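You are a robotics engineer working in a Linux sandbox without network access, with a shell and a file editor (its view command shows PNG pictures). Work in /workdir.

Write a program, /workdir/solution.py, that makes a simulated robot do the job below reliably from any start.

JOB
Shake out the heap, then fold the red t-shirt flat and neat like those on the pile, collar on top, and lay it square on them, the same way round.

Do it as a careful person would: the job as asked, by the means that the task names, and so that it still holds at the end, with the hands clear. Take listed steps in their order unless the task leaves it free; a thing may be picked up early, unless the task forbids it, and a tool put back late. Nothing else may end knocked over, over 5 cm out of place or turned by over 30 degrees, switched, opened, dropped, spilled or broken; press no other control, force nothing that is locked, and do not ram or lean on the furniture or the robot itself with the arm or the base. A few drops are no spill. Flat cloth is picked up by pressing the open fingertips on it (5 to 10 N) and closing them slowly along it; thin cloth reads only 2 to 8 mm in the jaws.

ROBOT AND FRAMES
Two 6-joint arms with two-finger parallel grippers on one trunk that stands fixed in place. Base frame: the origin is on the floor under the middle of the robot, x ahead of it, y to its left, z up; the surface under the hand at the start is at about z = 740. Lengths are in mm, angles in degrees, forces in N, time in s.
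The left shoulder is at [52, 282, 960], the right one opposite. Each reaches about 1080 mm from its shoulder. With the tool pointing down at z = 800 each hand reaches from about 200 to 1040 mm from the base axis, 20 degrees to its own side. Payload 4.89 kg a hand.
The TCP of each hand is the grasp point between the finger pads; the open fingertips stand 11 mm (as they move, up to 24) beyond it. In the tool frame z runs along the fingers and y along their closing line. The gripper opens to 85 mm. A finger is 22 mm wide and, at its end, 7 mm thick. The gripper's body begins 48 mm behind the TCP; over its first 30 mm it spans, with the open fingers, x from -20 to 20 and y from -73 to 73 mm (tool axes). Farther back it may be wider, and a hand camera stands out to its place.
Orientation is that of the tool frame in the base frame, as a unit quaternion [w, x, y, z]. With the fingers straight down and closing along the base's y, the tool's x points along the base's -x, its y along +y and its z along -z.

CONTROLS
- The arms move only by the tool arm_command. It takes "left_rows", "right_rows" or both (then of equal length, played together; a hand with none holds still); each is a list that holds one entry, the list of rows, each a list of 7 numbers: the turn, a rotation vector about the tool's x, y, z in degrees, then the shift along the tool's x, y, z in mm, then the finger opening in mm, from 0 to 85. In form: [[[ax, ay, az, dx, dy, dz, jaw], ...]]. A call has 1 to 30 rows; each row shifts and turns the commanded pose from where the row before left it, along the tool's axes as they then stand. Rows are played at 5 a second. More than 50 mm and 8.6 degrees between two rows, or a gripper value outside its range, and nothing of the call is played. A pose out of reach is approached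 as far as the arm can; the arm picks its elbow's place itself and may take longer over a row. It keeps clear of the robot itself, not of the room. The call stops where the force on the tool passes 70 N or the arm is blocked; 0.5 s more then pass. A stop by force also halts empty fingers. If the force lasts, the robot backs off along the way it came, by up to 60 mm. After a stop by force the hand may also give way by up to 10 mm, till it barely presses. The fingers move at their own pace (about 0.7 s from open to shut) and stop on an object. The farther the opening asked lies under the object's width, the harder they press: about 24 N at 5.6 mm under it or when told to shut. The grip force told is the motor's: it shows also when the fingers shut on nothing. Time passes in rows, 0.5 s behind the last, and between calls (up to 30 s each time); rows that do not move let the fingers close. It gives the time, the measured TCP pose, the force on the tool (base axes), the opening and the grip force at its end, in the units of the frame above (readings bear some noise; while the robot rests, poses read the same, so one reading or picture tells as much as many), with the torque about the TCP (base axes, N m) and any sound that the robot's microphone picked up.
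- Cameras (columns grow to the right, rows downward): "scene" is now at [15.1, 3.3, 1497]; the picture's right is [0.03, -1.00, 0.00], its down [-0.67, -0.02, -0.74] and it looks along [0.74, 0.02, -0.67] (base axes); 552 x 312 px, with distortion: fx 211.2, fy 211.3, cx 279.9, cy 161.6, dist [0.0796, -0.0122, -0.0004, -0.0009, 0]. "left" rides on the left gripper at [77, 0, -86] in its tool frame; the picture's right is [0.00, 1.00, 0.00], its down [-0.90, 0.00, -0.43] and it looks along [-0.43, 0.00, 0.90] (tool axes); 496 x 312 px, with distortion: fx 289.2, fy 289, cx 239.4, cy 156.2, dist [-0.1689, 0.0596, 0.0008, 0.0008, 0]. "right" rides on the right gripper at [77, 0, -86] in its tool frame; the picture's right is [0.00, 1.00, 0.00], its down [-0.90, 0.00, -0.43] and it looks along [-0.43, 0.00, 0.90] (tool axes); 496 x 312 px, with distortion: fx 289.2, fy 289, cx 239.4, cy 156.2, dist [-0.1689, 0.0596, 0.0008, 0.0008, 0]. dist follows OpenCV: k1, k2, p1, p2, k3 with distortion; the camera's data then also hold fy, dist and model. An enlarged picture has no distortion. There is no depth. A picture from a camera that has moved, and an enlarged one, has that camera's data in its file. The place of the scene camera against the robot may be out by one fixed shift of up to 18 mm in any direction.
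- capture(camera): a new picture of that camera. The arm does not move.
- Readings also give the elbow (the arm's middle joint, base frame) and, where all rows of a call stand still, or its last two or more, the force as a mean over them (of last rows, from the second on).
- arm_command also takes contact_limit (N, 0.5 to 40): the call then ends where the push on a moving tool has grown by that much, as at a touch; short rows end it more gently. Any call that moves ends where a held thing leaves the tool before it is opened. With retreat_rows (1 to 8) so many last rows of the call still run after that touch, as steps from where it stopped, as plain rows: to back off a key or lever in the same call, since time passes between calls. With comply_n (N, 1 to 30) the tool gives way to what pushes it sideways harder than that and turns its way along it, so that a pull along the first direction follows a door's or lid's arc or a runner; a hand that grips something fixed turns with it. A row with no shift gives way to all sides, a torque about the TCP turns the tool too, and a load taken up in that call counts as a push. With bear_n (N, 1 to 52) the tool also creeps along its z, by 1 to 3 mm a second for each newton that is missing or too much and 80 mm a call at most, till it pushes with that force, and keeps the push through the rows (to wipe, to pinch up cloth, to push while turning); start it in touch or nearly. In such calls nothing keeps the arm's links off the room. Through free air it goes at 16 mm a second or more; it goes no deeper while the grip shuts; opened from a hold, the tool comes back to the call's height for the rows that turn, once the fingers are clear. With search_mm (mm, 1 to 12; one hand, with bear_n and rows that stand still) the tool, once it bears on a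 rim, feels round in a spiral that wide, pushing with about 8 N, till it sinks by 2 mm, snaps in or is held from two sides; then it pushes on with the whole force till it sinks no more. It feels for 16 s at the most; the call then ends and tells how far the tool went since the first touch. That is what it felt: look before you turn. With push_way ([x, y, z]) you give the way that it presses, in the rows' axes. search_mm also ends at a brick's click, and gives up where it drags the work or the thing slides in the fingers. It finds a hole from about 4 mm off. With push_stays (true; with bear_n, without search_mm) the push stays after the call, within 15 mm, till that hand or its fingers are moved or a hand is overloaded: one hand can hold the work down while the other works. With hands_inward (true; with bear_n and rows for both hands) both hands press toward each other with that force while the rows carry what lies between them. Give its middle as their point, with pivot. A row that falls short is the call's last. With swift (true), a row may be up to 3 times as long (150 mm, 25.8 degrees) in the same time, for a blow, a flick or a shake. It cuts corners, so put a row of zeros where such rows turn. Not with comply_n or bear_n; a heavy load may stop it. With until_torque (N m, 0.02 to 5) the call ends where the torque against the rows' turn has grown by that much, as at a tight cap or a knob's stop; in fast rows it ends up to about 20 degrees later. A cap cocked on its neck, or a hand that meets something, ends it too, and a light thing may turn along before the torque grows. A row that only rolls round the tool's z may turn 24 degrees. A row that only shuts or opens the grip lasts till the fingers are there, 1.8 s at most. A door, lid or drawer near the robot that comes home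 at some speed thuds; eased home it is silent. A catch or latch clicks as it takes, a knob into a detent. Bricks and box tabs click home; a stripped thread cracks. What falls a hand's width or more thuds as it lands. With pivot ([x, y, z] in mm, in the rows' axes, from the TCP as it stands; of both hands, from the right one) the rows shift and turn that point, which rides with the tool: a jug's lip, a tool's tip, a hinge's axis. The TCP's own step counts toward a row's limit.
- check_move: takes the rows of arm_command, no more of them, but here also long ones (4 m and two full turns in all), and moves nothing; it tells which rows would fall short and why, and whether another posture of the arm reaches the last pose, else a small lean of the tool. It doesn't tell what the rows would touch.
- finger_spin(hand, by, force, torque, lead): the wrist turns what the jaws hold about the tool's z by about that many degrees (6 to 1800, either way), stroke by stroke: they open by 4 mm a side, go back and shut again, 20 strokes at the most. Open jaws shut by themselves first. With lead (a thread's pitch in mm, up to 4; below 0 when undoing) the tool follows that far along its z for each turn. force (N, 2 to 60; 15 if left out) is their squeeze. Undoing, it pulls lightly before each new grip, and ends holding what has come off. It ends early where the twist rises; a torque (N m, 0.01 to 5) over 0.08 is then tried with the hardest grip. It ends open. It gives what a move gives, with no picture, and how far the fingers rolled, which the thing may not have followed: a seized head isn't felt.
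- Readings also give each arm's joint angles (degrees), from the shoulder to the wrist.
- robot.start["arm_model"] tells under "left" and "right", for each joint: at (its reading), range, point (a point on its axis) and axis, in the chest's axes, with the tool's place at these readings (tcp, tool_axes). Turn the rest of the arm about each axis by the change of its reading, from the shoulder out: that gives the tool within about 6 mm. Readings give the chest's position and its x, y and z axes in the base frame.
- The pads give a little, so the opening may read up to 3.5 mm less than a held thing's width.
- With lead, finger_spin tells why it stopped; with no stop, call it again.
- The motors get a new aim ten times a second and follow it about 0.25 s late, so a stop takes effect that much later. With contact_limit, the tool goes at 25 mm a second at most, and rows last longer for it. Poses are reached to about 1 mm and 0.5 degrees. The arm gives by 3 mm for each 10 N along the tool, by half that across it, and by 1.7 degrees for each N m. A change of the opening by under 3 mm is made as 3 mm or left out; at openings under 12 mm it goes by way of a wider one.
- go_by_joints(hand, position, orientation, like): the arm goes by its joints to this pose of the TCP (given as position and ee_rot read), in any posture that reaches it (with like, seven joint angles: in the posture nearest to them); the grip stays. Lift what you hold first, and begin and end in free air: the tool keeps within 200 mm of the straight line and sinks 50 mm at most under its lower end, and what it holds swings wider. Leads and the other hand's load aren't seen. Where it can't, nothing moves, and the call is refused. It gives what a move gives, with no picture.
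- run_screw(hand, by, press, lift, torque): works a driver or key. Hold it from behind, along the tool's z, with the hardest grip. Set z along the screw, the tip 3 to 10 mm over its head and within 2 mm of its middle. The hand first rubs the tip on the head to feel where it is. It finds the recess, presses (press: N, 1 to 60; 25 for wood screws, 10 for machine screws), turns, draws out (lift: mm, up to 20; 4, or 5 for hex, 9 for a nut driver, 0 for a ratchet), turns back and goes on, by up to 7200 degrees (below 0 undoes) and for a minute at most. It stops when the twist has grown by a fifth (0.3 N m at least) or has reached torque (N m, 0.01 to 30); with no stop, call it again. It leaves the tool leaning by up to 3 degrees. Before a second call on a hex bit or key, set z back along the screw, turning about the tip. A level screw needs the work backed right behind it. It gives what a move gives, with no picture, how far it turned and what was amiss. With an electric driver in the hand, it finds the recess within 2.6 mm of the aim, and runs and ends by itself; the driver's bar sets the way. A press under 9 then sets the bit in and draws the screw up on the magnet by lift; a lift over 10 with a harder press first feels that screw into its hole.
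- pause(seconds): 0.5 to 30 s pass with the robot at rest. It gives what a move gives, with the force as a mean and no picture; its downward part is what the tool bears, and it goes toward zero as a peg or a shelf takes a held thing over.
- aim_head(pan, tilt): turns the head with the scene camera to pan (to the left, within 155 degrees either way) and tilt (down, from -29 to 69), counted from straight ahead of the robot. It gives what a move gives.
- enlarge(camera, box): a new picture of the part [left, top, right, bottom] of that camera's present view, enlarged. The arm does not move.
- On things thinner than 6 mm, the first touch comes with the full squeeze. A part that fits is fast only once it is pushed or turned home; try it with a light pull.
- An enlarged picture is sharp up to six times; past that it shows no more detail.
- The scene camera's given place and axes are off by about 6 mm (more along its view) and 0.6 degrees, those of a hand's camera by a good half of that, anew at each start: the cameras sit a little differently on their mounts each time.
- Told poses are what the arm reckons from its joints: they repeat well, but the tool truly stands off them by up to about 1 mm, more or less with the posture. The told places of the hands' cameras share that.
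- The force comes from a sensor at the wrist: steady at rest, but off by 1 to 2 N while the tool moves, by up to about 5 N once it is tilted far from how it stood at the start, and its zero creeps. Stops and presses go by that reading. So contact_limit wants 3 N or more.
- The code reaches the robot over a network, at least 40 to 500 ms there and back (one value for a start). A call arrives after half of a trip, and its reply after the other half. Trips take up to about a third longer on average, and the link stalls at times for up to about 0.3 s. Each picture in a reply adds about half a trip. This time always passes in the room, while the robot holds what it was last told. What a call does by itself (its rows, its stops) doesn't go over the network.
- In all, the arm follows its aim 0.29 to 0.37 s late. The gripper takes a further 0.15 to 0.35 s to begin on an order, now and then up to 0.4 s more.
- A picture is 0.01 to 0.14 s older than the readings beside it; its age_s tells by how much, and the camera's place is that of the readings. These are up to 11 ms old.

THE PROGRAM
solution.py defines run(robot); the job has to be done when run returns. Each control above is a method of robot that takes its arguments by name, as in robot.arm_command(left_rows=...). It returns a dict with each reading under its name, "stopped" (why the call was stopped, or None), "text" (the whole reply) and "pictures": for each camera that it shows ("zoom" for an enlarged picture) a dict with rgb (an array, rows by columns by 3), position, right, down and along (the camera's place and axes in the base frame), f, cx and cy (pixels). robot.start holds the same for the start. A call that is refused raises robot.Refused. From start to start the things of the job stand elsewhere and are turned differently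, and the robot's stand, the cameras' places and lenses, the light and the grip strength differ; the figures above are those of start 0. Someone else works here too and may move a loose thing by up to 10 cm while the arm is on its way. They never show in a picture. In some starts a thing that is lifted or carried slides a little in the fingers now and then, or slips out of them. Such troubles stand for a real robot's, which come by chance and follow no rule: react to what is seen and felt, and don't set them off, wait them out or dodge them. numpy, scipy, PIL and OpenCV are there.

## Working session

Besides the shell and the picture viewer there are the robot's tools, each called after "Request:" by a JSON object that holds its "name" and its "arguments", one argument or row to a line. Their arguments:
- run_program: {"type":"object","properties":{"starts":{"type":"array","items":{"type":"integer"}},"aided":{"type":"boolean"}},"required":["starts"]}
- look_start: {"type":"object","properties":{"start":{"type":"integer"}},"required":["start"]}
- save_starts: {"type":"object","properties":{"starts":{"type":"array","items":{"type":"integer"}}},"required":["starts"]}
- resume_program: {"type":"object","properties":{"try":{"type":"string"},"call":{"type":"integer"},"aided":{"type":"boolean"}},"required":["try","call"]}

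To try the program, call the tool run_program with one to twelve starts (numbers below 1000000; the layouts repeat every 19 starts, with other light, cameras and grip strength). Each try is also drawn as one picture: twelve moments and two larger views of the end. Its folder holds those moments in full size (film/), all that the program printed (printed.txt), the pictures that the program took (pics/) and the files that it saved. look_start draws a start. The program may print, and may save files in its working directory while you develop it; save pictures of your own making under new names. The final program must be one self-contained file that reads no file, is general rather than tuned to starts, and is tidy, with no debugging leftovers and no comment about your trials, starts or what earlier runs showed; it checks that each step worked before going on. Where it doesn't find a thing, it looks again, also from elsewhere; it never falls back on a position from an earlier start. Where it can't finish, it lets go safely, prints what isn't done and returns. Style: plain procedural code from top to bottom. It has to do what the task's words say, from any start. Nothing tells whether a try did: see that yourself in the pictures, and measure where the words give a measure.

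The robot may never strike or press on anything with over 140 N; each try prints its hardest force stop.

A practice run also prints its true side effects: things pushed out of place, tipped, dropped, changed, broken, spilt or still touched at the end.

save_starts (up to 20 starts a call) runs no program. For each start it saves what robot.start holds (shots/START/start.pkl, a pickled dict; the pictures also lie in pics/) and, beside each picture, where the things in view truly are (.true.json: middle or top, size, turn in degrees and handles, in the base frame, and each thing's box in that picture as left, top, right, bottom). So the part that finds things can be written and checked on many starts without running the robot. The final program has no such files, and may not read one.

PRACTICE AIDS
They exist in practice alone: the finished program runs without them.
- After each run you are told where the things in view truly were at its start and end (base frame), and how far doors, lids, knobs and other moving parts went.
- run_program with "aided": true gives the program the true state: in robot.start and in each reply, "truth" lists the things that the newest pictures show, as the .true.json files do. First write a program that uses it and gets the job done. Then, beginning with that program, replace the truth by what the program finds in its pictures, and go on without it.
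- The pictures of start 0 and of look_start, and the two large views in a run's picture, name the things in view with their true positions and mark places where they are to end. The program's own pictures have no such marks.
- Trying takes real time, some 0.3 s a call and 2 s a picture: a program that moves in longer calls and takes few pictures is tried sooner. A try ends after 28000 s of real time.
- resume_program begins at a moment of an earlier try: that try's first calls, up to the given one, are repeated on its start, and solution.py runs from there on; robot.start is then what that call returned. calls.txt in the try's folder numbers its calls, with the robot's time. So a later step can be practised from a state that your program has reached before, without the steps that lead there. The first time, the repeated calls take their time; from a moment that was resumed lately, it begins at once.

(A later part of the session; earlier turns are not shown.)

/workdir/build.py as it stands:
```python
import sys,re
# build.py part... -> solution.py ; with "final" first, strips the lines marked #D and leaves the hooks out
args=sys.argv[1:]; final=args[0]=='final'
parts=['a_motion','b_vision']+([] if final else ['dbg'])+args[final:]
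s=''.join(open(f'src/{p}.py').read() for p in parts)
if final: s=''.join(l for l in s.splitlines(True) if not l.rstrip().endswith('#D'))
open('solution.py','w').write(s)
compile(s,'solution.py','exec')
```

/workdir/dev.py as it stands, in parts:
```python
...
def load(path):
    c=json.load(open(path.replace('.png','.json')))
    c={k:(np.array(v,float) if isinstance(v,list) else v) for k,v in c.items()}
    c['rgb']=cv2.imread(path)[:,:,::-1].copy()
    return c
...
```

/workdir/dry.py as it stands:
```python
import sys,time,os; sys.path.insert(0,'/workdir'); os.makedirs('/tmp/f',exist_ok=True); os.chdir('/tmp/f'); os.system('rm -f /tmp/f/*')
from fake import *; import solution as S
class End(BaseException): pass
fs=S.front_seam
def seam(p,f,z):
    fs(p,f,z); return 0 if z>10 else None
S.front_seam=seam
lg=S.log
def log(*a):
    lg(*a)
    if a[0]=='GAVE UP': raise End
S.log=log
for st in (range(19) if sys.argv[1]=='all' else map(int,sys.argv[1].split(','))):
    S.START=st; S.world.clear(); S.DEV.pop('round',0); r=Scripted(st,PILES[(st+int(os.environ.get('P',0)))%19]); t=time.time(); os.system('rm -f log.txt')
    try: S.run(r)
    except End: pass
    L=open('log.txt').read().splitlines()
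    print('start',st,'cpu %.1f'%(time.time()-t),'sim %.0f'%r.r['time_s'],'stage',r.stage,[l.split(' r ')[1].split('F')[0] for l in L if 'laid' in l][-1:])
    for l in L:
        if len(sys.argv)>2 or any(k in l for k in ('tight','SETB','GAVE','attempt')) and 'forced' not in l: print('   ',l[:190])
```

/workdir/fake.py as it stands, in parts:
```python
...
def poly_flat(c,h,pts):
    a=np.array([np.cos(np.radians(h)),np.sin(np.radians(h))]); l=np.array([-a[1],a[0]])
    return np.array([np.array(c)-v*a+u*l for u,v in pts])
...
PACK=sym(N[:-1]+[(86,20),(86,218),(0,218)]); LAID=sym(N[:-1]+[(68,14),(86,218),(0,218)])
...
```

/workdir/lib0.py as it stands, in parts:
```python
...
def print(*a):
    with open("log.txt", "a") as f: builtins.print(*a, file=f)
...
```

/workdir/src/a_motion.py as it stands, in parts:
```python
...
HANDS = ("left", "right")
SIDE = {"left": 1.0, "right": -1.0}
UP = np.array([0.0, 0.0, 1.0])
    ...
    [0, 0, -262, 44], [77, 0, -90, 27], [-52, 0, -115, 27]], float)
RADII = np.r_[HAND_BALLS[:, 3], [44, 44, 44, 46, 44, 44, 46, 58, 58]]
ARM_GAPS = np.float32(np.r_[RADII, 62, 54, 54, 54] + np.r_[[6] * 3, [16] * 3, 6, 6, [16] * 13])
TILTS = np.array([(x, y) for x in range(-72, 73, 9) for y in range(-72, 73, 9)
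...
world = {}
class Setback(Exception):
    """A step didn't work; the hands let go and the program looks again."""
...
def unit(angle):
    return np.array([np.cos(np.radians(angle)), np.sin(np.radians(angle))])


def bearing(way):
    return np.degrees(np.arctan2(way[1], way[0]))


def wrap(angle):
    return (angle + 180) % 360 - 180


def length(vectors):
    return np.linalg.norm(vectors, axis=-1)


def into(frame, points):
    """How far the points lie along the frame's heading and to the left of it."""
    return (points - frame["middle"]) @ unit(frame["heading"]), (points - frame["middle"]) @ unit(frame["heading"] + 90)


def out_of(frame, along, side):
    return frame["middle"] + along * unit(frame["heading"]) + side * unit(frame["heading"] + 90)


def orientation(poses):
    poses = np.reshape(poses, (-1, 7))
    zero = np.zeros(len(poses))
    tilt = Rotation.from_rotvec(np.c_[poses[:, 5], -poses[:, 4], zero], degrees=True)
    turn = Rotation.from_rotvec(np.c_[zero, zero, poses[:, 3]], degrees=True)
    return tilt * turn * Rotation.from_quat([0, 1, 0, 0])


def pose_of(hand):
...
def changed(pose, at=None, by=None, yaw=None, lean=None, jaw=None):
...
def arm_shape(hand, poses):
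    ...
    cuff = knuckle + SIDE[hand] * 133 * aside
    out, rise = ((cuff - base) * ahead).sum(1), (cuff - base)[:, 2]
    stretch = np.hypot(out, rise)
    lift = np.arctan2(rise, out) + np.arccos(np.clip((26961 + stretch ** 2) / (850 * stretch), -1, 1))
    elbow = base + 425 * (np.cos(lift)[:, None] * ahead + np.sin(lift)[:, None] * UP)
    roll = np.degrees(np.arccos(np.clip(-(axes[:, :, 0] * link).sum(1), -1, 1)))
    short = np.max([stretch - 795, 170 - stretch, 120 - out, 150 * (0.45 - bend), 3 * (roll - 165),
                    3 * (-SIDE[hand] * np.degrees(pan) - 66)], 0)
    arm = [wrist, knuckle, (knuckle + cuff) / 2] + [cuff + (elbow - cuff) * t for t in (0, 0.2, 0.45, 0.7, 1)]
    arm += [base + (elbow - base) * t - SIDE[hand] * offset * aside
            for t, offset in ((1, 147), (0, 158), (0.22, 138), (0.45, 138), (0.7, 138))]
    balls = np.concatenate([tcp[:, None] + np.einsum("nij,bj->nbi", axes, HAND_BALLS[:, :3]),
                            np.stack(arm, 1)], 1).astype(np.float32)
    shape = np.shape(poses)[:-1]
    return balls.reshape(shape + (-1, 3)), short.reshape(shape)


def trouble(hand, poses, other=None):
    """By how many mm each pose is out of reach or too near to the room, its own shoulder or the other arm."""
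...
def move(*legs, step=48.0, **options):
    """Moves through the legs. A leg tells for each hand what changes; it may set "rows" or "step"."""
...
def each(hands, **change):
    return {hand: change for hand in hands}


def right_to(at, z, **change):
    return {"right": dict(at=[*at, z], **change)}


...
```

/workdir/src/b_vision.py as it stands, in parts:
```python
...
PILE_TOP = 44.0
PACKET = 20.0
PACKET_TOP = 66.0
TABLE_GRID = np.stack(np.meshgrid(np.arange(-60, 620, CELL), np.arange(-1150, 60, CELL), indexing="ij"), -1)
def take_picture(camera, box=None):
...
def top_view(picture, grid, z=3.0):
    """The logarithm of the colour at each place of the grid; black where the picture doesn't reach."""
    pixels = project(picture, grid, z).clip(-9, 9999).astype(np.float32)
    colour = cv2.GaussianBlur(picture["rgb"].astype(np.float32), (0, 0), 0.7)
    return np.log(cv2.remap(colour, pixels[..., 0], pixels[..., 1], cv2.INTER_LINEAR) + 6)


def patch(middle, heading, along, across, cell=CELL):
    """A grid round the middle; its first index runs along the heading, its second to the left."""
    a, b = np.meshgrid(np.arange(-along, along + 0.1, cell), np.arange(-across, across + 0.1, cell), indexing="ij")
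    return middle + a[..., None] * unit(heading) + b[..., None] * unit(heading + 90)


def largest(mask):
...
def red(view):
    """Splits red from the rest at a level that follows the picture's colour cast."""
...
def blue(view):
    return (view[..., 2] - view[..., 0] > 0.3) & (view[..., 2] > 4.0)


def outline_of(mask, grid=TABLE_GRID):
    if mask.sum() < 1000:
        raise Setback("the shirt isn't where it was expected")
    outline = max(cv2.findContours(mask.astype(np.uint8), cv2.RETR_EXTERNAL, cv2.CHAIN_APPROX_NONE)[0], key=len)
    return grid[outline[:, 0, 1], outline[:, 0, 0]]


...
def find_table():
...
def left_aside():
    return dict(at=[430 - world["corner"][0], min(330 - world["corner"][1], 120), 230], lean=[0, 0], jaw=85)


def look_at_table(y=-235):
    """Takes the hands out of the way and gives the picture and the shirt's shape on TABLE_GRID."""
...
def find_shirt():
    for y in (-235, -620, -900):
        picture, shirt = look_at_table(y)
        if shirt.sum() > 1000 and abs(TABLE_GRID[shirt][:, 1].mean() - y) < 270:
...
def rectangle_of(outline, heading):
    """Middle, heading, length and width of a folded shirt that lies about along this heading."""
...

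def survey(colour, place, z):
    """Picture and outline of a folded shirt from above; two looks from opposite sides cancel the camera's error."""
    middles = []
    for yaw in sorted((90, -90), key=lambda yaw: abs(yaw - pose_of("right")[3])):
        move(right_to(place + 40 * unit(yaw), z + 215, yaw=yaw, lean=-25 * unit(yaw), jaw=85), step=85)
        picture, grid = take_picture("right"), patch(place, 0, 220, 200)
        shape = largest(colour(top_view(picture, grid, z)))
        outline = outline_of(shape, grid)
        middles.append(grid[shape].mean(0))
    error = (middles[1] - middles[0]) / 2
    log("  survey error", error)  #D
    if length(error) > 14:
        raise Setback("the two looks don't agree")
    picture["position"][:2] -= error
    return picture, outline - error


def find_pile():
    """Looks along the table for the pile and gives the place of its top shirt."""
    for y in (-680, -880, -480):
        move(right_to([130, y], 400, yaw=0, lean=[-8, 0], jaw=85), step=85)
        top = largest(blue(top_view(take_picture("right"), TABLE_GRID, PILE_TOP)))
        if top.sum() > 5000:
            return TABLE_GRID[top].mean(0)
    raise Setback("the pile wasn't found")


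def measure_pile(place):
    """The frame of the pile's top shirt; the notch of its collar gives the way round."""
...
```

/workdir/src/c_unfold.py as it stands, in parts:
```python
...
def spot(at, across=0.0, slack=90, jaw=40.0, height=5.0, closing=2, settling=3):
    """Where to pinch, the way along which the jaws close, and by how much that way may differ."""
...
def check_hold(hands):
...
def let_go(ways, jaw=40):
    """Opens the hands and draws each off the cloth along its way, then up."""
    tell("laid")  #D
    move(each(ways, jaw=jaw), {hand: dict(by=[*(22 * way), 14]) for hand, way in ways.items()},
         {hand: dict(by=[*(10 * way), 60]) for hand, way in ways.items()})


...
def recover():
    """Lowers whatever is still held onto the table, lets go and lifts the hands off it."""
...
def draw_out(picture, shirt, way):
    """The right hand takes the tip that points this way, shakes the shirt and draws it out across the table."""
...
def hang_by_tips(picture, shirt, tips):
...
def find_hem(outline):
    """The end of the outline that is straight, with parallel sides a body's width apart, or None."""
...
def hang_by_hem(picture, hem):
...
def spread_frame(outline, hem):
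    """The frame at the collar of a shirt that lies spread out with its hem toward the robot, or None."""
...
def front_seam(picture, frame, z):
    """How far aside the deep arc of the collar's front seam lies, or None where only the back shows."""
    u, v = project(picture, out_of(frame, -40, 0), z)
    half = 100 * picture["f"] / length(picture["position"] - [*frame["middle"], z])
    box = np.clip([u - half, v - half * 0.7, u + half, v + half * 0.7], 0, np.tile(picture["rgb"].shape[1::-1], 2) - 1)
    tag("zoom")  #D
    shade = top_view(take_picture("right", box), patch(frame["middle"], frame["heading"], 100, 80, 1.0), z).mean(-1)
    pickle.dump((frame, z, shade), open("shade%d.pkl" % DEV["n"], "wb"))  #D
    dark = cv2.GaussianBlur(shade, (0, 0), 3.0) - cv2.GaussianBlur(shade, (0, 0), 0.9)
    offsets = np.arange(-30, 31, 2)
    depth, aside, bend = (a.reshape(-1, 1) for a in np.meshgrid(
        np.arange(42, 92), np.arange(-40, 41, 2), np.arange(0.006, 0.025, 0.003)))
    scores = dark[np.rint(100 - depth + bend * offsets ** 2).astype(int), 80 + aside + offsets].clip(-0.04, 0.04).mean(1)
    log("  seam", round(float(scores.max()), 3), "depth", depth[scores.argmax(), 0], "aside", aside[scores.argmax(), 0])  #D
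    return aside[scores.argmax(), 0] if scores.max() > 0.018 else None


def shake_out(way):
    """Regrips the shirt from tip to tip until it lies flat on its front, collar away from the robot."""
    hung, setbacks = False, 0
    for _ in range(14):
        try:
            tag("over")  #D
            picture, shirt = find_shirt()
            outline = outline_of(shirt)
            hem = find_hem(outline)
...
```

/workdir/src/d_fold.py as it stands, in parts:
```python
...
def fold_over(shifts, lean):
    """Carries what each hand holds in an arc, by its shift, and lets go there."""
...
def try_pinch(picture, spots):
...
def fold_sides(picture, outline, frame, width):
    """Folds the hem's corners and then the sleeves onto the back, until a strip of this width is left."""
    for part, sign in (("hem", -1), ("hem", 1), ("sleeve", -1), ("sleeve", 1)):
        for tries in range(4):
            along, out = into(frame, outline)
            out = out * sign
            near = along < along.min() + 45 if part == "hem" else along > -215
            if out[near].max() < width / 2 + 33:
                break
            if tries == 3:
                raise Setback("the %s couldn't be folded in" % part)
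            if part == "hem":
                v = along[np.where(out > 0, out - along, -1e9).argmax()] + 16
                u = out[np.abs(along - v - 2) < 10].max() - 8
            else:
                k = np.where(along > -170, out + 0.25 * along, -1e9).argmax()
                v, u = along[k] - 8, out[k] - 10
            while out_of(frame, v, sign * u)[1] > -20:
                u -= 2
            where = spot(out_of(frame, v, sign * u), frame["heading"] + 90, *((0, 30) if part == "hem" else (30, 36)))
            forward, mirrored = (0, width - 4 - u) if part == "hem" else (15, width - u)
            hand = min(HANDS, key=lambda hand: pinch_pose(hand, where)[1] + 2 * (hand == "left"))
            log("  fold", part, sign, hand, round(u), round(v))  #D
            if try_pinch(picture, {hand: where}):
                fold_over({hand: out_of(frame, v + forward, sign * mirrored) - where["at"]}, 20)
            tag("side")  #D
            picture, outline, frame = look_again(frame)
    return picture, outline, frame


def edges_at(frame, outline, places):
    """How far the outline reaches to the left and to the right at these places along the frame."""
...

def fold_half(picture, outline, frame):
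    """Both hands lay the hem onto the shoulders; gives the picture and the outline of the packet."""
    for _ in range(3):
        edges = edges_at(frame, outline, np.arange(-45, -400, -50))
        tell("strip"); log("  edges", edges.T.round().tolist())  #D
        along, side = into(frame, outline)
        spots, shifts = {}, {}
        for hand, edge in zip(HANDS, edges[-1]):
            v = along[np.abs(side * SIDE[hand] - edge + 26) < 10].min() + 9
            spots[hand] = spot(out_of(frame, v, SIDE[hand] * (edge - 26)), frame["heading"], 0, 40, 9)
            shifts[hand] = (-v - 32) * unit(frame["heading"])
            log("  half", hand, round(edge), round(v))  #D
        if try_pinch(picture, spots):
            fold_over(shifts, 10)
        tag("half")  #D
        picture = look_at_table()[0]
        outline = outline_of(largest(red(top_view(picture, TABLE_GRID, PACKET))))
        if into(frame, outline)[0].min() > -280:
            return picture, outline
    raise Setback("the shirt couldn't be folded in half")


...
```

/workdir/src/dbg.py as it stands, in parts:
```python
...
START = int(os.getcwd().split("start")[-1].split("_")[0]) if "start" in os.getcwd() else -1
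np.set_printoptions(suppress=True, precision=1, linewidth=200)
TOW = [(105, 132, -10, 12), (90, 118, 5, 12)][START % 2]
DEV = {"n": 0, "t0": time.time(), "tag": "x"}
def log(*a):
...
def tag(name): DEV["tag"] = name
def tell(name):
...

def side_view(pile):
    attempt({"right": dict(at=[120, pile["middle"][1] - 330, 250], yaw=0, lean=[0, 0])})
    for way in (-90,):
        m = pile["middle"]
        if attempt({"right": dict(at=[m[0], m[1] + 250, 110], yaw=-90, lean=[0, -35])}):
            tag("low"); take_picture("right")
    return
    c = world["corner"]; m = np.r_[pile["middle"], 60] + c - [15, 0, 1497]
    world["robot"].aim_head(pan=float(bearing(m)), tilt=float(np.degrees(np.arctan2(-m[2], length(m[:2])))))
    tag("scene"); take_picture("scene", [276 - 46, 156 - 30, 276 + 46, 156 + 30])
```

```bash
cd /workdir && mkdir -p old/025 && cp src/*.py old/025/ && python - <<'E'
import re
def sub(path, a, b):
    s=open(path).read(); assert s.count(a)==1,(path,a,s.count(a)); open(path,'w').write(s.replace(a,b))
A='src/a_motion.py'
sub(A,"[44, 44, 44, 46, 44, 44, 46, 58, 58]]","[44, 44, 44, 46, 46, 44, 44, 46, 58, 58]]")
sub(A,"[16] * 13])","[16] * 14])")
sub(A,"    arm = [wrist, knuckle, (knuckle + cuff) / 2] + [cuff + (elbow - cuff) * t for t in (0, 0.2, 0.45, 0.7, 1)]\n",
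      "    arm = [wrist, knuckle, (knuckle + cuff) / 2, cuff + SIDE[hand] * 30 * aside]\n    arm += [cuff + (elbow - cuff) * t for t in (0, 0.2, 0.45, 0.7, 1)]\n")
sub(A,"17:20","18:21")
B='src/b_vision.py'
s=open(B).read()
i=s.index("def survey("); j=s.index("def find_pile(")
s=s[:i]+'''def survey(colour, place, z):
    """Picture and outline of a folded shirt from above; two looks from opposite sides cancel the camera's error."""
    for _ in range(3):
        middles = []
        for yaw in sorted((90, -90), key=lambda yaw: abs(yaw - pose_of("right")[3])):
            move(right_to(place + 60 * unit(yaw), z + 215, yaw=yaw, lean=-25 * unit(yaw), jaw=85), step=85)
            picture, grid = take_picture("right"), patch(place, 0, 220, 200)
            shape = largest(colour(top_view(picture, grid, z)))
            outline = outline_of(shape, grid)
            middles.append(grid[shape].mean(0))
        aimed, place, error = place, np.mean(middles, 0), (middles[1] - middles[0]) / 2
        log("  survey error", error, "off", place - aimed)  #D
        if length(error) < 14 and length(place - aimed) < 35:
            picture["position"][:2] -= error
            return picture, outline - error
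    raise Setback("two looks at a folded shirt don't agree")


'''+s[j:]
open(B,'w').write(s)
C='src/c_unfold.py'
sub(C,'''    move(each(ways, jaw=jaw), {hand: dict(by=[*(22 * way), 14]) for hand, way in ways.items()},
         {hand: dict(by=[*(10 * way), 60]) for hand, way in ways.items()})
''','''    move(each(ways, jaw=jaw), {hand: dict(by=[*(22 * way), 14]) for hand, way in ways.items()},
         {hand: dict(by=orientation(pose_of(hand))[0].apply(-70 * UP), jaw=70) for hand in ways})
''')
sub(C,'"""Opens the hands and draws each off the cloth along its way, then up."""','"""Opens the hands and draws each off the cloth along its way, then back along its fingers."""')
sub(C,"scores.max() > 0.018","scores.max() > 0.021")
s=open(C).read()
i=s.index("def shake_out(")
s=s[:i]+'''def lies_face_up(picture, hem):
    top = np.mean(hem["corners"], 0) - (hem["length"] - 5) * unit(hem["heading"])
    return front_seam(picture, dict(middle=top, heading=hem["heading"] + 180), 3) is not None


def shake_out():
    """Regrips the shirt from tip to tip until it lies flat on its front, collar away from the robot."""
    done = []
    for _ in range(26):
        try:
            tag("over")  #D
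            picture, shirt = find_shirt()
            outline = outline_of(shirt)
            hem = find_hem(outline)
            frame = spread_frame(outline, hem)
            apart = length(outline[::3, None] - outline[::3])
            ends = outline[::3][list(np.unravel_index(apart.argmax(), apart.shape))]
            tell("look"); log("last", done[-1:], "area", shirt.sum() * 4, "long", apart.max().round(), "hem", hem and (hem["heading"], round(hem["length"]), round(hem["width"]), round(hem["fault"], 1)))  #D
            hem_near = bool(hem) and abs(hem["heading"]) > 145
            face_up = hem_near and hem["length"] > 400 and lies_face_up(picture, hem)
            if frame and not face_up:
                return picture, outline, frame
            stuck = done[-2:] == ["failed"] * 2 or done[-3:] == ["hem"] * 3 or done[-5:] == ["tips"] * 5
            long_enough = apart.max() > (340 if done[-1:] == ["drawn"] else 405) and abs(ends[0, 1] - ends[1, 1]) > 220
            if face_up:
                # The sleeve on the right goes over to the left, which turns the shirt over.
                draw_out(picture, shirt, hem["heading"] + 115)
                done.append("drawn")
            elif stuck or outline[:, 1].min() < -560:
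                draw_out(picture, shirt, -150 + 100 * done[-3:].count("failed"))
                done.append("drawn")
            elif hem_near or hem and abs(hem["heading"]) < 60:
                hang_by_hem(picture, hem)
                done.append("hem")
            elif done[-1:] == ["tips"]:
                far, *held = outline[(outline @ unit(np.array([0, 120, -120]))).argmax(0)]
                hang_by_tips(picture, shirt, [far, max(held, key=lambda end: length(end - far))])
                done.append("tips")
            elif long_enough:
                hang_by_tips(picture, shirt, ends)
                done.append("tips")
            else:
                draw_out(picture, shirt, -150 + 100 * done[-3:].count("failed"))
                done.append("drawn")
        except Setback as setback:
            log("SETBACK", setback)  #D
            done.append("failed")
            recover()
    raise Setback("the shirt couldn't be laid out flat")
'''
open(C,'w').write(s)
E
sed -n 1,200p fake.py | cut -c1-200 | head -90
```

```text
"""A kinematic stand-in for the robot: plays rows, takes no pictures of its own."""
import numpy as np, pickle
from scipy.spatial.transform import Rotation as Rot
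O={0:(0,0),1:(50,-250),2:(-50,50),3:(0,-150),4:(0,-150),5:(-50,-250),10:(-50,-250),6:(0,-300),7:(-50,-50),12:(-50,-50),13:(-50,-50),8:(0,-100),14:(0,-100),17:(0,-100),9:(-100,50),11:(50,-250),15:(0,0)
class Fake:
    class Refused(Exception): pass
    def __init__(s,start):
        s.start=pickle.load(open(f'/workdir/shots/{start}/start.pkl','rb')); s.r={k:v for k,v in s.start.items()}; s.r['text']=''; s.r['stopped']=None; s.corner=np.array([300+O[start][0],150+O[start][
    def arm_command(s,**k):
        for h in ('left','right'):
            if h+'_rows' not in k: continue
            rows=k[h+'_rows'][0]; assert 1<=len(rows)<=30
            w,x,y,z=s.r[h+'_ee_rot']; R=Rot.from_quat([x,y,z,w]); p=np.array(s.r[h+'_position'],float); m=3 if k.get('swift') else 1
            for r in rows:
                assert np.linalg.norm(r[:3])<=8.6*m and np.linalg.norm(r[3:6])<=50*m and 0<=r[6]<=85,r
                p=p+R.apply(r[3:6]); R=R*Rot.from_rotvec(r[:3],degrees=True)
            x,y,z,w=R.as_quat(); s.r=dict(s.r); s.r[h+'_ee_rot']=[w,x,y,z]; s.r[h+'_position']=list(p); s.r[h+'_finger_gap']=max(rows[-1][6],3.0)
        s.r['time_s']+=len(rows)*0.2+0.7
        return s.r
    def capture(s,camera): return dict(s.r,pictures={camera:s.start['pictures'][camera]})
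    def enlarge(s,camera,box): return dict(s.r,pictures={'zoom':s.start['pictures'][camera]})
import cv2
def poly_flat(c,h,pts):
    a=np.array([np.cos(np.radians(h)),np.sin(np.radians(h))]); l=np.array([-a[1],a[0]])
    return np.array([np.array(c)-v*a+u*l for u,v in pts])
def sym(half): return half+[(-u,v) for u,v in half[::-1]]
N=[(0,8),(18,7),(40,0),(47,0),(56,8),(90,21)]
H0=N+[(133,40),(225,105),(185,185),(157,175),(157,435),(0,435)]
H1=N+[(133,40),(225,105),(185,185),(157,175),(90,435),(0,435)]
H2=N+[(90,435),(0,435)]
def two(l,r): return l+[(-u,v) for u,v in r[::-1]]
PACK=sym(N[:-1]+[(86,20),(86,218),(0,218)]); LAID=sym(N[:-1]+[(68,14),(86,218),(0,218)])
class Scripted(Fake):
    def __init__(s,start,pile=(290,-660,0)):
        super().__init__(start); s.corner=s.corner+[4,-10,0]; s.stage=0; s.pile=pile; C=(470,-182)
        s.shapes=[np.array([(425,-185),(470,-230),(590,-200),(590,-30),(470,-60),(440,-130),(460,-150)]),
          np.array([(290,-40),(150,-150),(70,-450),(230,-330)]),
          np.array([(70,-30),(60,-470),(270,-380),(368,-385),(362,-170),(200,-70)]),
          poly_flat((-40,-250),180,sym([(0,90),(230,90),(160,190),(157,420),(0,420)]))-[160,0]*0 if 0 else poly_flat((-40,-250),180,sym([(0,90),(230,90),(160,190),(157,420),(0,420)]))]
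        s.shapes+=[poly_flat(C,11,two(l,r)) for l,r in ((H0,H0),(H0,H1),(H1,H1),(H1,H2),(H2,H2))]+[poly_flat(C,11,PACK),poly_flat((156,-122),145,PACK)]+[np.array([(0,0),(1,1),(0,1)])]*9
    def arm_command(s,**k):
        was=[s.r[h+'_finger_gap'] for h in('left','right')]; r=super().arm_command(**k)
        if any(w<5 and r[h+'_finger_gap']>10 for w,h in zip(was,('left','right'))): s.stage+=1
        return r
    def aim_head(s,**k): return s.r
    def enlarge(s,camera,box): return dict(s.r,pictures={'zoom':s.capture(camera)['pictures'][camera]})
    def capture(s,camera):
        if camera=='scene': return super().capture(camera)
        w,x,y,z=s.r[camera+'_ee_rot']; R=Rot.from_quat([x,y,z,w])
        p=dict(position=s.r[camera+'_position']+R.apply([77,0,-86]),right=R.apply([0,1,0]),down=R.apply([-0.9026,0,-0.4305]),along=R.apply([-0.4305,0,0.9026]),f=270.,cx=240.,cy=156.)
        u,v=np.meshgrid(np.arange(496),np.arange(312)); d=p['along']+((u-240)/270)[...,None]*p['right']+((v-156)/270)[...,None]*p['down']
        im=np.full((312,496,3),120,np.uint8)
        def paint(poly,z,col):
            q=(p['position']+d*((740+z-p['position'][2])/np.minimum(d[...,2],-1e-3))[...,None]-s.corner)[...,:2]
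            m=np.zeros((1600,1600),np.uint8); cv2.fillPoly(m,[np.round(np.array(poly)+[500,1300]).astype(np.int32)],1)
            k=np.clip(q+[500,1300],0,1599).astype(int); im[m[k[...,1],k[...,0]]>0]=col
        paint([(0,0),(596,0),(596,-1200),(0,-1200)],0,(225,185,130)); paint(s.shapes[min(s.stage,len(s.shapes)-1)],3,(220,95,80))
        h=s.pile[2]; paint(poly_flat(np.array(s.pile[:2])+116*np.array([np.cos(np.radians(h)),np.sin(np.radians(h))]),h,PACK),44,(70,110,170))
        if s.stage>10: paint(poly_flat(np.array(s.pile[:2])+116*np.array([np.cos(np.radians(h)),np.sin(np.radians(h))]),h,LAID),62,(220,95,80))
        return dict(s.r,pictures={camera:dict(p,rgb=im)})

PILES={0:(336,-659,20.7),1:(181,-684,29),2:(262,-648,8),3:(317,-667,-3),4:(170,-654,-17),5:(264,-676,6),6:(288,-615,18.6),7:(283,-656,22),8:(228,-617,-23),9:(227,-683,15),10:(221,-668,0),11:(260,-720,
```

```bash
cd /workdir && python - <<'E'
def sub(path, a, b):
    s=open(path).read(); assert s.count(a)==1,(path,a,s.count(a)); open(path,'w').write(s.replace(a,b))
sub('src/c_unfold.py','hem["heading"] + 115','hem["heading"] + 102')
D='src/d_fold.py'
sub(D,"(0, width - 4 - u)","(0, width - 14 - u)")
sub(D,"(-v - 32)","(-v - 24)")
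s=open(D).read()
i=s.index("def fold_half(")
s=s[:i]+'''def look_at_packet():
    tag("half")  #D
    picture = look_at_table()[0]
    return picture, outline_of(largest(red(top_view(picture, TABLE_GRID, PACKET))))


def fold_half(picture, outline, frame):
    """Both hands lay the hem onto the shoulders; gives the picture and the outline of the packet."""
    for _ in range(3):
        edges = edges_at(frame, outline, np.arange(-45, -400, -50))
        tell("strip"); log("  edges", edges.T.round().tolist())  #D
        along, side = into(frame, outline)
        spots, shifts = {}, {}
        for hand, edge in zip(HANDS, edges[-1]):
            v = along[np.abs(side * SIDE[hand] - edge + 26) < 10].min() + 9
            spots[hand] = spot(out_of(frame, v, SIDE[hand] * (edge - 26)), frame["heading"], 0, 40, 9)
            shifts[hand] = (-v - 24) * unit(frame["heading"])
            log("  half", hand, round(edge), round(v))  #D
        if try_pinch(picture, spots):
            fold_over(shifts, 10)
        picture, outline = look_at_packet()
        if into(frame, outline)[0].min() > -380:
            return picture, outline
    raise Setback("the shirt couldn't be folded in half")


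def check_packet(outline, heading, loose):
    """The frame of the folded shirt, if it is square and of the pile's size, with so many mm to spare."""
    packet, pile = rectangle_of(outline, heading), world["pile"]
    along, side = into(packet, outline)
    sizes = np.array([packet["width"] - pile["width"], packet["length"] - pile["length"]])
    sticking_out = np.abs(side).max() - packet["width"] / 2
    corners = [length(np.c_[along + packet["length"] / 2, side - sign * packet["width"] / 2]).min() for sign in (1, -1)]
    log("  packet", packet, "sizes", sizes, "out %.0f" % sticking_out, "corners", np.round(corners))  #D
    if np.abs(sizes).max() > 25 + loose or sticking_out > 15 + loose or max(corners) > 30 + loose:
        raise Setback("the folded shirt isn't square or not of the pile's size")
    if abs(wrap(packet["heading"] - heading)) > 15:
        raise Setback("the folded shirt lies askew")
    return packet


def fold_spot(packet, outline, aside, height=PACKET):
    """A spot on the packet's fold, this far to the left of its middle."""
    along, side = into(packet, outline)
    at = out_of(packet, along[np.abs(side - aside) < 12].min() + 6, aside)
    return spot(at, packet["heading"], slack=0, jaw=56, height=height - 2, closing=3, settling=5)


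def turn_over(picture, outline, heading):
    """Both hands lift the packet by its fold and lay it face up; gives its middle and heading there."""
    for tries in range(3):
        if tries:
            picture, outline = look_at_packet()
        tell("halved")  #D
        packet = check_packet(outline, heading, 8)
        if try_pinch(picture, {hand: fold_spot(packet, outline, SIDE[hand] * (packet["width"] / 2 - 26)) for hand in HANDS}):
            break
    else:
        raise Setback("the folded shirt couldn't be picked up")
    starts = {hand: pose_of(hand) for hand in HANDS}
    middle, span = (starts["left"] + starts["right"])[:2] / 2, length((starts["left"] - starts["right"])[:2]) + 4

    def abreast(at, ahead, z, way):
        return {hand: dict(at=[*(at + ahead * unit(way) + SIDE[hand] * span / 2 * unit(way + 90)), z],
                           yaw=starts[hand][3] + way - heading, lean=-SIDE[hand] * 12 * unit(way + 90)) for hand in HANDS}

    heading, way, end = packet["heading"], -35, np.array([290.0, -262.0])
    move(*[abreast(middle, ahead, z, heading) for ahead, z in ((10, 60), (0, 150), (-30, 240))],
         *[abreast(end, ahead, z, way) for ahead, z in ((-265, 240), (-250, 195), (-160, 160), (-80, 105), (-25, 50), (0, 20))],
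         step=35)
    check_hold(HANDS)
    let_go({hand: unit(way) for hand in HANDS}, 50)
    move({"left": left_aside()}, step=85)
    return end - 92 * unit(way), way + 180


# ---------------------------------------------------------------- onto the pile

def tow_onto_pile(place, heading):
    """Tows the packet by its fold round behind the pile and onto it. It would collapse if it hung from one hand."""
    tag("pile")  #D
    world["pile"] = pile = measure_pile(world["pile"]["middle"])
    log("pile", pile)  #D
    for _ in range(3):
        tag("packet")  #D
        picture, outline = survey(red, place, PACKET)
        packet = check_packet(outline, heading, 8)
        front_seam(picture, dict(middle=out_of(packet, packet["length"] / 2, 0), heading=packet["heading"]), PACKET)  #D
        if try_pinch(picture, {"right": fold_spot(packet, outline, 0)}):
            break
    else:
        raise Setback("the folded shirt couldn't be picked up")
    start, first, ahead = pose_of("right"), wrap(packet["heading"] + 180), unit(pile["heading"])
    low, high, lean, shift = TOW  #D
    reach, radius = 92, 85
    trailing, pivot = start[:2] - (reach + 40) * unit(first), out_of(pile, 95, radius + shift)
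    pivot[0] = min(pivot[0], 420)
    straight = bearing(pivot - trailing) + np.degrees(np.arcsin(radius / length(pivot - trailing)))

    def towing(place, way, z):
        return right_to(place + reach * unit(way), z, yaw=start[3] + way - first, lean=lean * unit(way))

    move(right_to(start[:2], 50), towing(trailing + 40 * unit(first), (first + straight) / 2, low),
         towing(trailing + 120 * unit(straight), straight, low),
         towing(pivot + radius * unit(straight + 90) - 90 * unit(straight), straight, low),
         *[towing(pivot + radius * unit(way + 90), way, high) for way in np.linspace(straight, pile["heading"] - 180, 7)], step=35)
    check_hold(["right"])
    tag("tow"); take_picture("right")  #D
    end = 18 - packet["length"] / 2
    for last in range(40, 0, -4):
        if not trouble("right", changed(pose_of("right"), at=[*out_of(pile, end - 10, 0), 75], lean=last * ahead)[None]):
            break
    move(right_to(out_of(pile, end + 50, shift / 2), high - 25), right_to(out_of(pile, end + 15, 0), 95, lean=0.8 * last * ahead),
         right_to(out_of(pile, end, 0), 70, lean=last * ahead), step=25)
    check_hold(["right"])
    tell("laid")  #D
    move({"right": dict(jaw=55)}, {"right": dict(by=[*(-22 * ahead), 14], lean=0.85 * last * ahead)},
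         {"right": dict(by=[*(-10 * ahead), 60], lean=0.4 * last * ahead)})


def pile_shift(picture, pile):
    """How far the top shirt has slid from its place, as told by the strips of it that show."""
    grid = patch(pile["middle"], pile["heading"], 170, 150)
    shown = cv2.morphologyEx(np.uint8(blue(top_view(picture, grid, PILE_TOP))), cv2.MORPH_OPEN, np.ones((2, 2), np.uint8))
    places = np.reshape(into(pile, grid[shown > 0]), (2, -1))
    beyond = [[(sign * values > size / 2 + np.arange(0, 60)[:, None]).sum(1) > 25 for sign in (1, -1)]
              for values, size in zip(places, (pile["length"], pile["width"]))]
    ahead, left = np.sum(beyond, -1) @ [1, -1]
    return ahead * unit(pile["heading"]) + left * unit(pile["heading"] + 90)


def tug(picture, where, way, distance):
    if try_pinch(picture, {"right": where}):
        move({"right": dict(by=[0, 0, 10])}, {"right": dict(by=distance * way)}, step=15)
        move({"right": dict(jaw=where["jaw"] - 6)}, {"right": dict(by=[*(6 * way), 50])})


def square_up():
    """Tugs the shirt's ends over the pile's, then checks edges, size and collar."""
    pile = world["pile"]
    rows = np.linspace(pile["length"] / 2 - 48, 35 - pile["length"] / 2, 3)
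    for tugs_left in (3, 2, 1, 0):
        tag("end")  #D
        picture, outline = survey(red, pile["middle"], PACKET_TOP)
        slid = pile_shift(picture, pile)
        aim = dict(pile, middle=pile["middle"] + slid * (0.5 if length(slid) < 26 else 1))
        edges = edges_at(aim, outline, rows) - pile["width"] / 2
        along = into(aim, outline)[0]
        ends = np.array([along.max(), -along.min()]) - pile["length"] / 2
        tell("end"); log("  on pile", edges.round().tolist(), ends.round(), "slid", slid)  #D
        aside, too_far = (edges[:, 0] - edges[:, 1]) / 2, (ends[0] - ends[1]) / 2
        row = 0 if abs(aside[0]) > abs(aside[2]) else 2
        if not tugs_left or max(abs(aside[row]), too_far) < 9:
            break
        if too_far > abs(aside[row]):
            tug(picture, fold_spot(aim, outline, 0, PACKET_TOP), -unit(aim["heading"]), too_far)
        else:
            short = int(aside[row] > 0)
            way = (1 - 2 * short) * unit(aim["heading"] + 90)
            at = out_of(aim, rows[row], 0) + (pile["width"] / 2 + edges[row, short] - 6) * way
            tug(picture, spot(at, bearing(way), slack=0, jaw=36, height=PACKET_TOP - 4, settling=5), way, abs(aside[row]))
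    packet = check_packet(outline, pile["heading"], 0)
    if max(np.abs(edges).max(), np.abs(ends).max()) + length(pile["middle"] + slid - aim["middle"]) > 25:
        raise Setback("the shirt doesn't lie square on the pile")
    seam = front_seam(picture, dict(middle=out_of(packet, packet["length"] / 2, 0), heading=packet["heading"]), PACKET_TOP)
    if seam is None or abs(seam) > 22:
        raise Setback("the collar doesn't show in the middle on top")


def run(robot):
    world.update(robot=robot, reading=robot.start, jaw={hand: 85.0 for hand in HANDS})
    for _ in range(4):
        DEV["round"] = DEV.get("round", 0) + 1  #D
        try:
            if "pile" not in world:
                tag("table")  #D
                find_table()
                tag("pile")  #D
                world["pile"] = measure_pile(find_pile())
                log("first", world["pile"])  #D
            picture, outline, frame = fold_sides(*shake_out(), world["pile"]["width"])
            picture, outline = fold_half(picture, outline, frame)
            tow_onto_pile(*turn_over(picture, outline, frame["heading"]))
            square_up()
            log("DONE")  #D
            if DEV["round"] < FORCED: raise Setback("forced")  #D
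            return
        except Setback as setback:
            problem = setback
            log("GAVE UP", setback)  #D
            recover()
            if DEV["round"] >= ROUNDS: break  #D
    print("Not done: the red shirt doesn't lie neatly folded on the pile, because %s." % problem)
'''
open(D,'w').write(s)
s=open('src/dbg.py').read()
s=s.replace("TOW = [(105, 132, -10, 12), (90, 118, 5, 12)][START % 2]","TOW = [(105, 132, 10, 22), (97, 125, 3, 16)][START % 2]\nFORCED, ROUNDS = 2, 2")
s=s[:s.index("\ndef side_view")]
open('src/dbg.py','w').write(s)
s=open('fake.py').read().replace("poly_flat((156,-122),145,PACK)","poly_flat((116,-140),145,PACK)").replace("[(-u,v) for u,v in half[::-1]]","[(-u,v) for u,v in half[::-1]]")
open('fake.py','w').write(s)
E
python build.py c_unfold d_fold && time python dry.py all
```

```text
start 0 cpu 6.3 sim 206 stage 11 ['[ 264 -689   70  -69   37   14] ']
start 1 cpu 6.4 sim 207 stage 11 ['[ 114 -722   70  -61   35   19] ']
start 2 cpu 6.3 sim 205 stage 11 ['[ 184 -660   70  -82   20    3] ']
start 3 cpu 6.6 sim 207 stage 11 ['[ 240 -665   70  -93   40   -2] ']
start 4 cpu 5.4 sim 205 stage 11 ['[  96 -632   70 -107   23   -7] ']
start 5 cpu 6.3 sim 210 stage 11 ['[ 185 -684   70  -84   40    4] ']
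    [150.0]   tight left 4 [ 399. -126.  109.  -79.   19.   -4.    0.]
start 6 cpu 7.1 sim 209 stage 11 ['[ 215 -642   70  -71   38   13] ']
start 7 cpu 5.7 sim 209 stage 11 ['[ 210 -687   70  -68   37   15] ']
start 8 cpu 3.9 sim 206 stage 11 ['[ 157 -587   70 -113   22   -9] ']
start 9 cpu 4.8 sim 206 stage 11 ['[ 150 -705   70  -75    8    2] ']
start 10 cpu 6.9 sim 210 stage 11 ['[ 143 -667   70  -90   40    0] ']
    [150.0]   tight left 4 [ 399. -126.  109.  -79.   19.   -4.    0.]
start 11 cpu 6.5 sim 210 stage 11 ['[ 183 -714   70  -94   40   -3] ']
start 12 cpu 5.6 sim 210 stage 11 ['[ 194 -574   70 -120   21  -12] ']
start 13 cpu 4.7 sim 210 stage 11 ['[ 214 -704   70 -103   35   -8] ']
start 14 cpu 4.1 sim 206 stage 11 ['[ 151 -636   70  -92   32   -1] ']
start 15 cpu 4.4 sim 207 stage 11 ['[ 189 -618   70 -103   27   -6] ']
start 16 cpu 5.0 sim 206 stage 11 ['[ 245 -685   70 -101   39   -8] ']
start 17 cpu 5.3 sim 206 stage 11 ['[ 161 -745   70  -69   37   14] ']
start 18 cpu 5.4 sim 208 stage 11 ['[ 236 -623   70  -98   40   -6] ']
real	1m47.991s
user	1m49.613s
sys	0m4.815s
```

```bash
cd /workdir && cat > gate.py <<'E'
import sys,glob,os,pickle,re; sys.path.insert(0,'/workdir'); os.chdir('/tmp')
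import numpy as np, solution as S
out=[]
S.log=lambda *a: out.append(a)
for d in sorted(glob.glob('/workdir/runs/%s_start*'%sys.argv[1]),key=lambda d:int(d.split('start')[1])):
    L=open(d+'/log.txt').read().split('\n')
    def ev(k): return eval([l for l in L if k+' {' in l][-1].split(k)[1],dict(array=np.array,np=np))
    fs=sorted(glob.glob(d+'/k*.pkl'))
    P=lambda t:[pickle.load(open(f,'rb')) for f in fs if f.endswith(t+'.pkl')]
    try: pl=ev('pile')
    except IndexError: continue
    S.world['pile']=pl; line=d.split('start')[1].ljust(4)
    for t,z,h,at in (('_half',20,10,np.array([340,-210.])),('_packet',20,145,np.array([255,-190.])),('_end',66,pl['heading'],pl['middle'])):
        ps=P(t)[-2:]; g=S.patch(at,0,220,200); ms=[S.largest(S.red(S.top_view(p,g,z))) for p in ps]
        e=(g[ms[-1]].mean(0)-g[ms[0]].mean(0))/2; p=ps[-1]; p['position'][:2]-=e
        try: S.check_packet(S.outline_of(ms[-1],g)-e,h,99)
        except S.Setback: pass
        a=out[-1]; line+=' | %s %s %s'%(a[3].round(),a[4],a[6])
    c=np.array([float(x) for x in re.findall(r'-?\d+\.',[l for l in L if 'corner' in l][0].split('corner')[1])])
    B=eval([l for l in L if '  B ' in l][-1].split(' B ')[1])
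    print(line,'slid',S.pile_shift(p,pl).round(),'true',(np.array(B['centre'])-c)[:2]-pl['middle'])
E
python gate.py 025
```

```text
20   | [-1. -3.] out 8 [5. 3.] | [ 4. 12.] out 4 [ 9. 15.] | [11. 12.] out 7 [11. 20.] slid [0. 0.] true [1.7 0.5]
23   | [-0.  0.] out 6 [7. 7.] | [ 4. 11.] out 2 [10.  7.] | [ 3. 16.] out 6 [23. 15.] slid [0. 0.] true [ 1.7 -0.8]
37   | [ 3. -2.] out 8 [ 8. 10.] | [ 4. 22.] out 7 [ 8. 16.] | [-7. 18.] out 5 [36. 18.] slid [0. 0.] true [ 2.  -1.5]
46   | [ 2. -7.] out 8 [3. 7.] | [12. 11.] out 9 [ 7. 15.] | [ 4. 18.] out 4 [22. 18.] slid [0. 0.] true [0.3 0.3]
50   | [5. 2.] out 5 [ 4. 16.] | [10. 21.] out 4 [8. 4.] | [ 7. 26.] out 4 [19. 21.] slid [0. 0.] true [-7.   6.5]
51   | [ 1. -9.] out 9 [13.  7.] | [16. 16.] out 13 [ 9. 12.] | [ 6. 21.] out 3 [22. 22.] slid [0. 0.] true [-5.2  2.9]
54   | [-0. 18.] out 5 [ 2. 11.] | [ 5. -0.] out 6 [10.  5.] | [ 6. 14.] out 3 [29.  8.] slid [1. 4.] true [ 3.2 -1.3]
57   | [ 9. -0.] out 4 [11.  7.] | [13. 24.] out 8 [ 7. 12.] | [10. 19.] out 9 [13. 15.] slid [-20.  -7.] true [-22.6  -7.8]
63   | [22.  8.] out 38 [11. 40.] | [ 3. 59.] out 35 [51. 24.] | [-31.  96.] out 27 [23. 16.] slid [0. 0.] true [-1.4 -1.5]
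68   | [ 1. -5.] out 5 [4. 9.] | [10. 19.] out 7 [11.  7.] | [10. 16.] out 9 [18. 14.] slid [0. 4.] true [ 1.  -0.2]
104  | [ 4. -5.] out 6 [15.  6.] | [22. 12.] out 7 [11. 10.] | [22. 11.] out 7 [24. 14.] slid [0. 0.] true [1.8 1. ]
```

```bash
cd /workdir && sed -i 's/(-v - 24)/(-v - 20)/; s/max(corners) > 30 + loose/max(corners) > 34 + loose/; s/low, high, lean, shift = TOW  #D/low, high, lean, shift = TOW[(START + DEV["round"]) % 2]; log("  variant", high)  #D/' src/d_fold.py && sed -i 's/^TOW = \(.*\)\[START % 2\]/TOW = \1/' src/dbg.py && grep -n "^TOW" src/dbg.py && python build.py c_unfold d_fold && python dry.py 0 v | tail -8
```

```text
5:TOW = [(105, 132, 10, 22), (97, 125, 3, 16)]
    [200.0] laid call 127 real 5 l [ 128  120  230 -125    0    0] F[0. 0. 0.] gap 85.0 r [ 264 -689   70  -69   37   14] F[0. 0. 0.] gap 3.0
    [206.3]   survey error [-0.   0.4] off [-7.1 -2.3]
    [206.3] end call 132 real 5 l [ 128  120  230 -125    0    0] F[0. 0. 0.] gap 85.0 r [ 345 -598  281   90   18  -25] F[0. 0. 0.] gap 85.0
    [206.3]   on pile [[-15.0, -14.0], [-8.0, -8.0], [-3.0, -2.0]] [-2. -0.] slid [-0.4  0.9]
    [206.3]   packet {'middle': array([ 344.5, -658.3]), 'length': 216.2, 'heading': 20.8, 'width': 149.8} sizes [-20.5  -1.8] out 10 corners [2. 1.]
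    [206.3]   seam 0.002 depth 42 aside -36
    [206.3] DONE
    [206.3] GAVE UP forced
```

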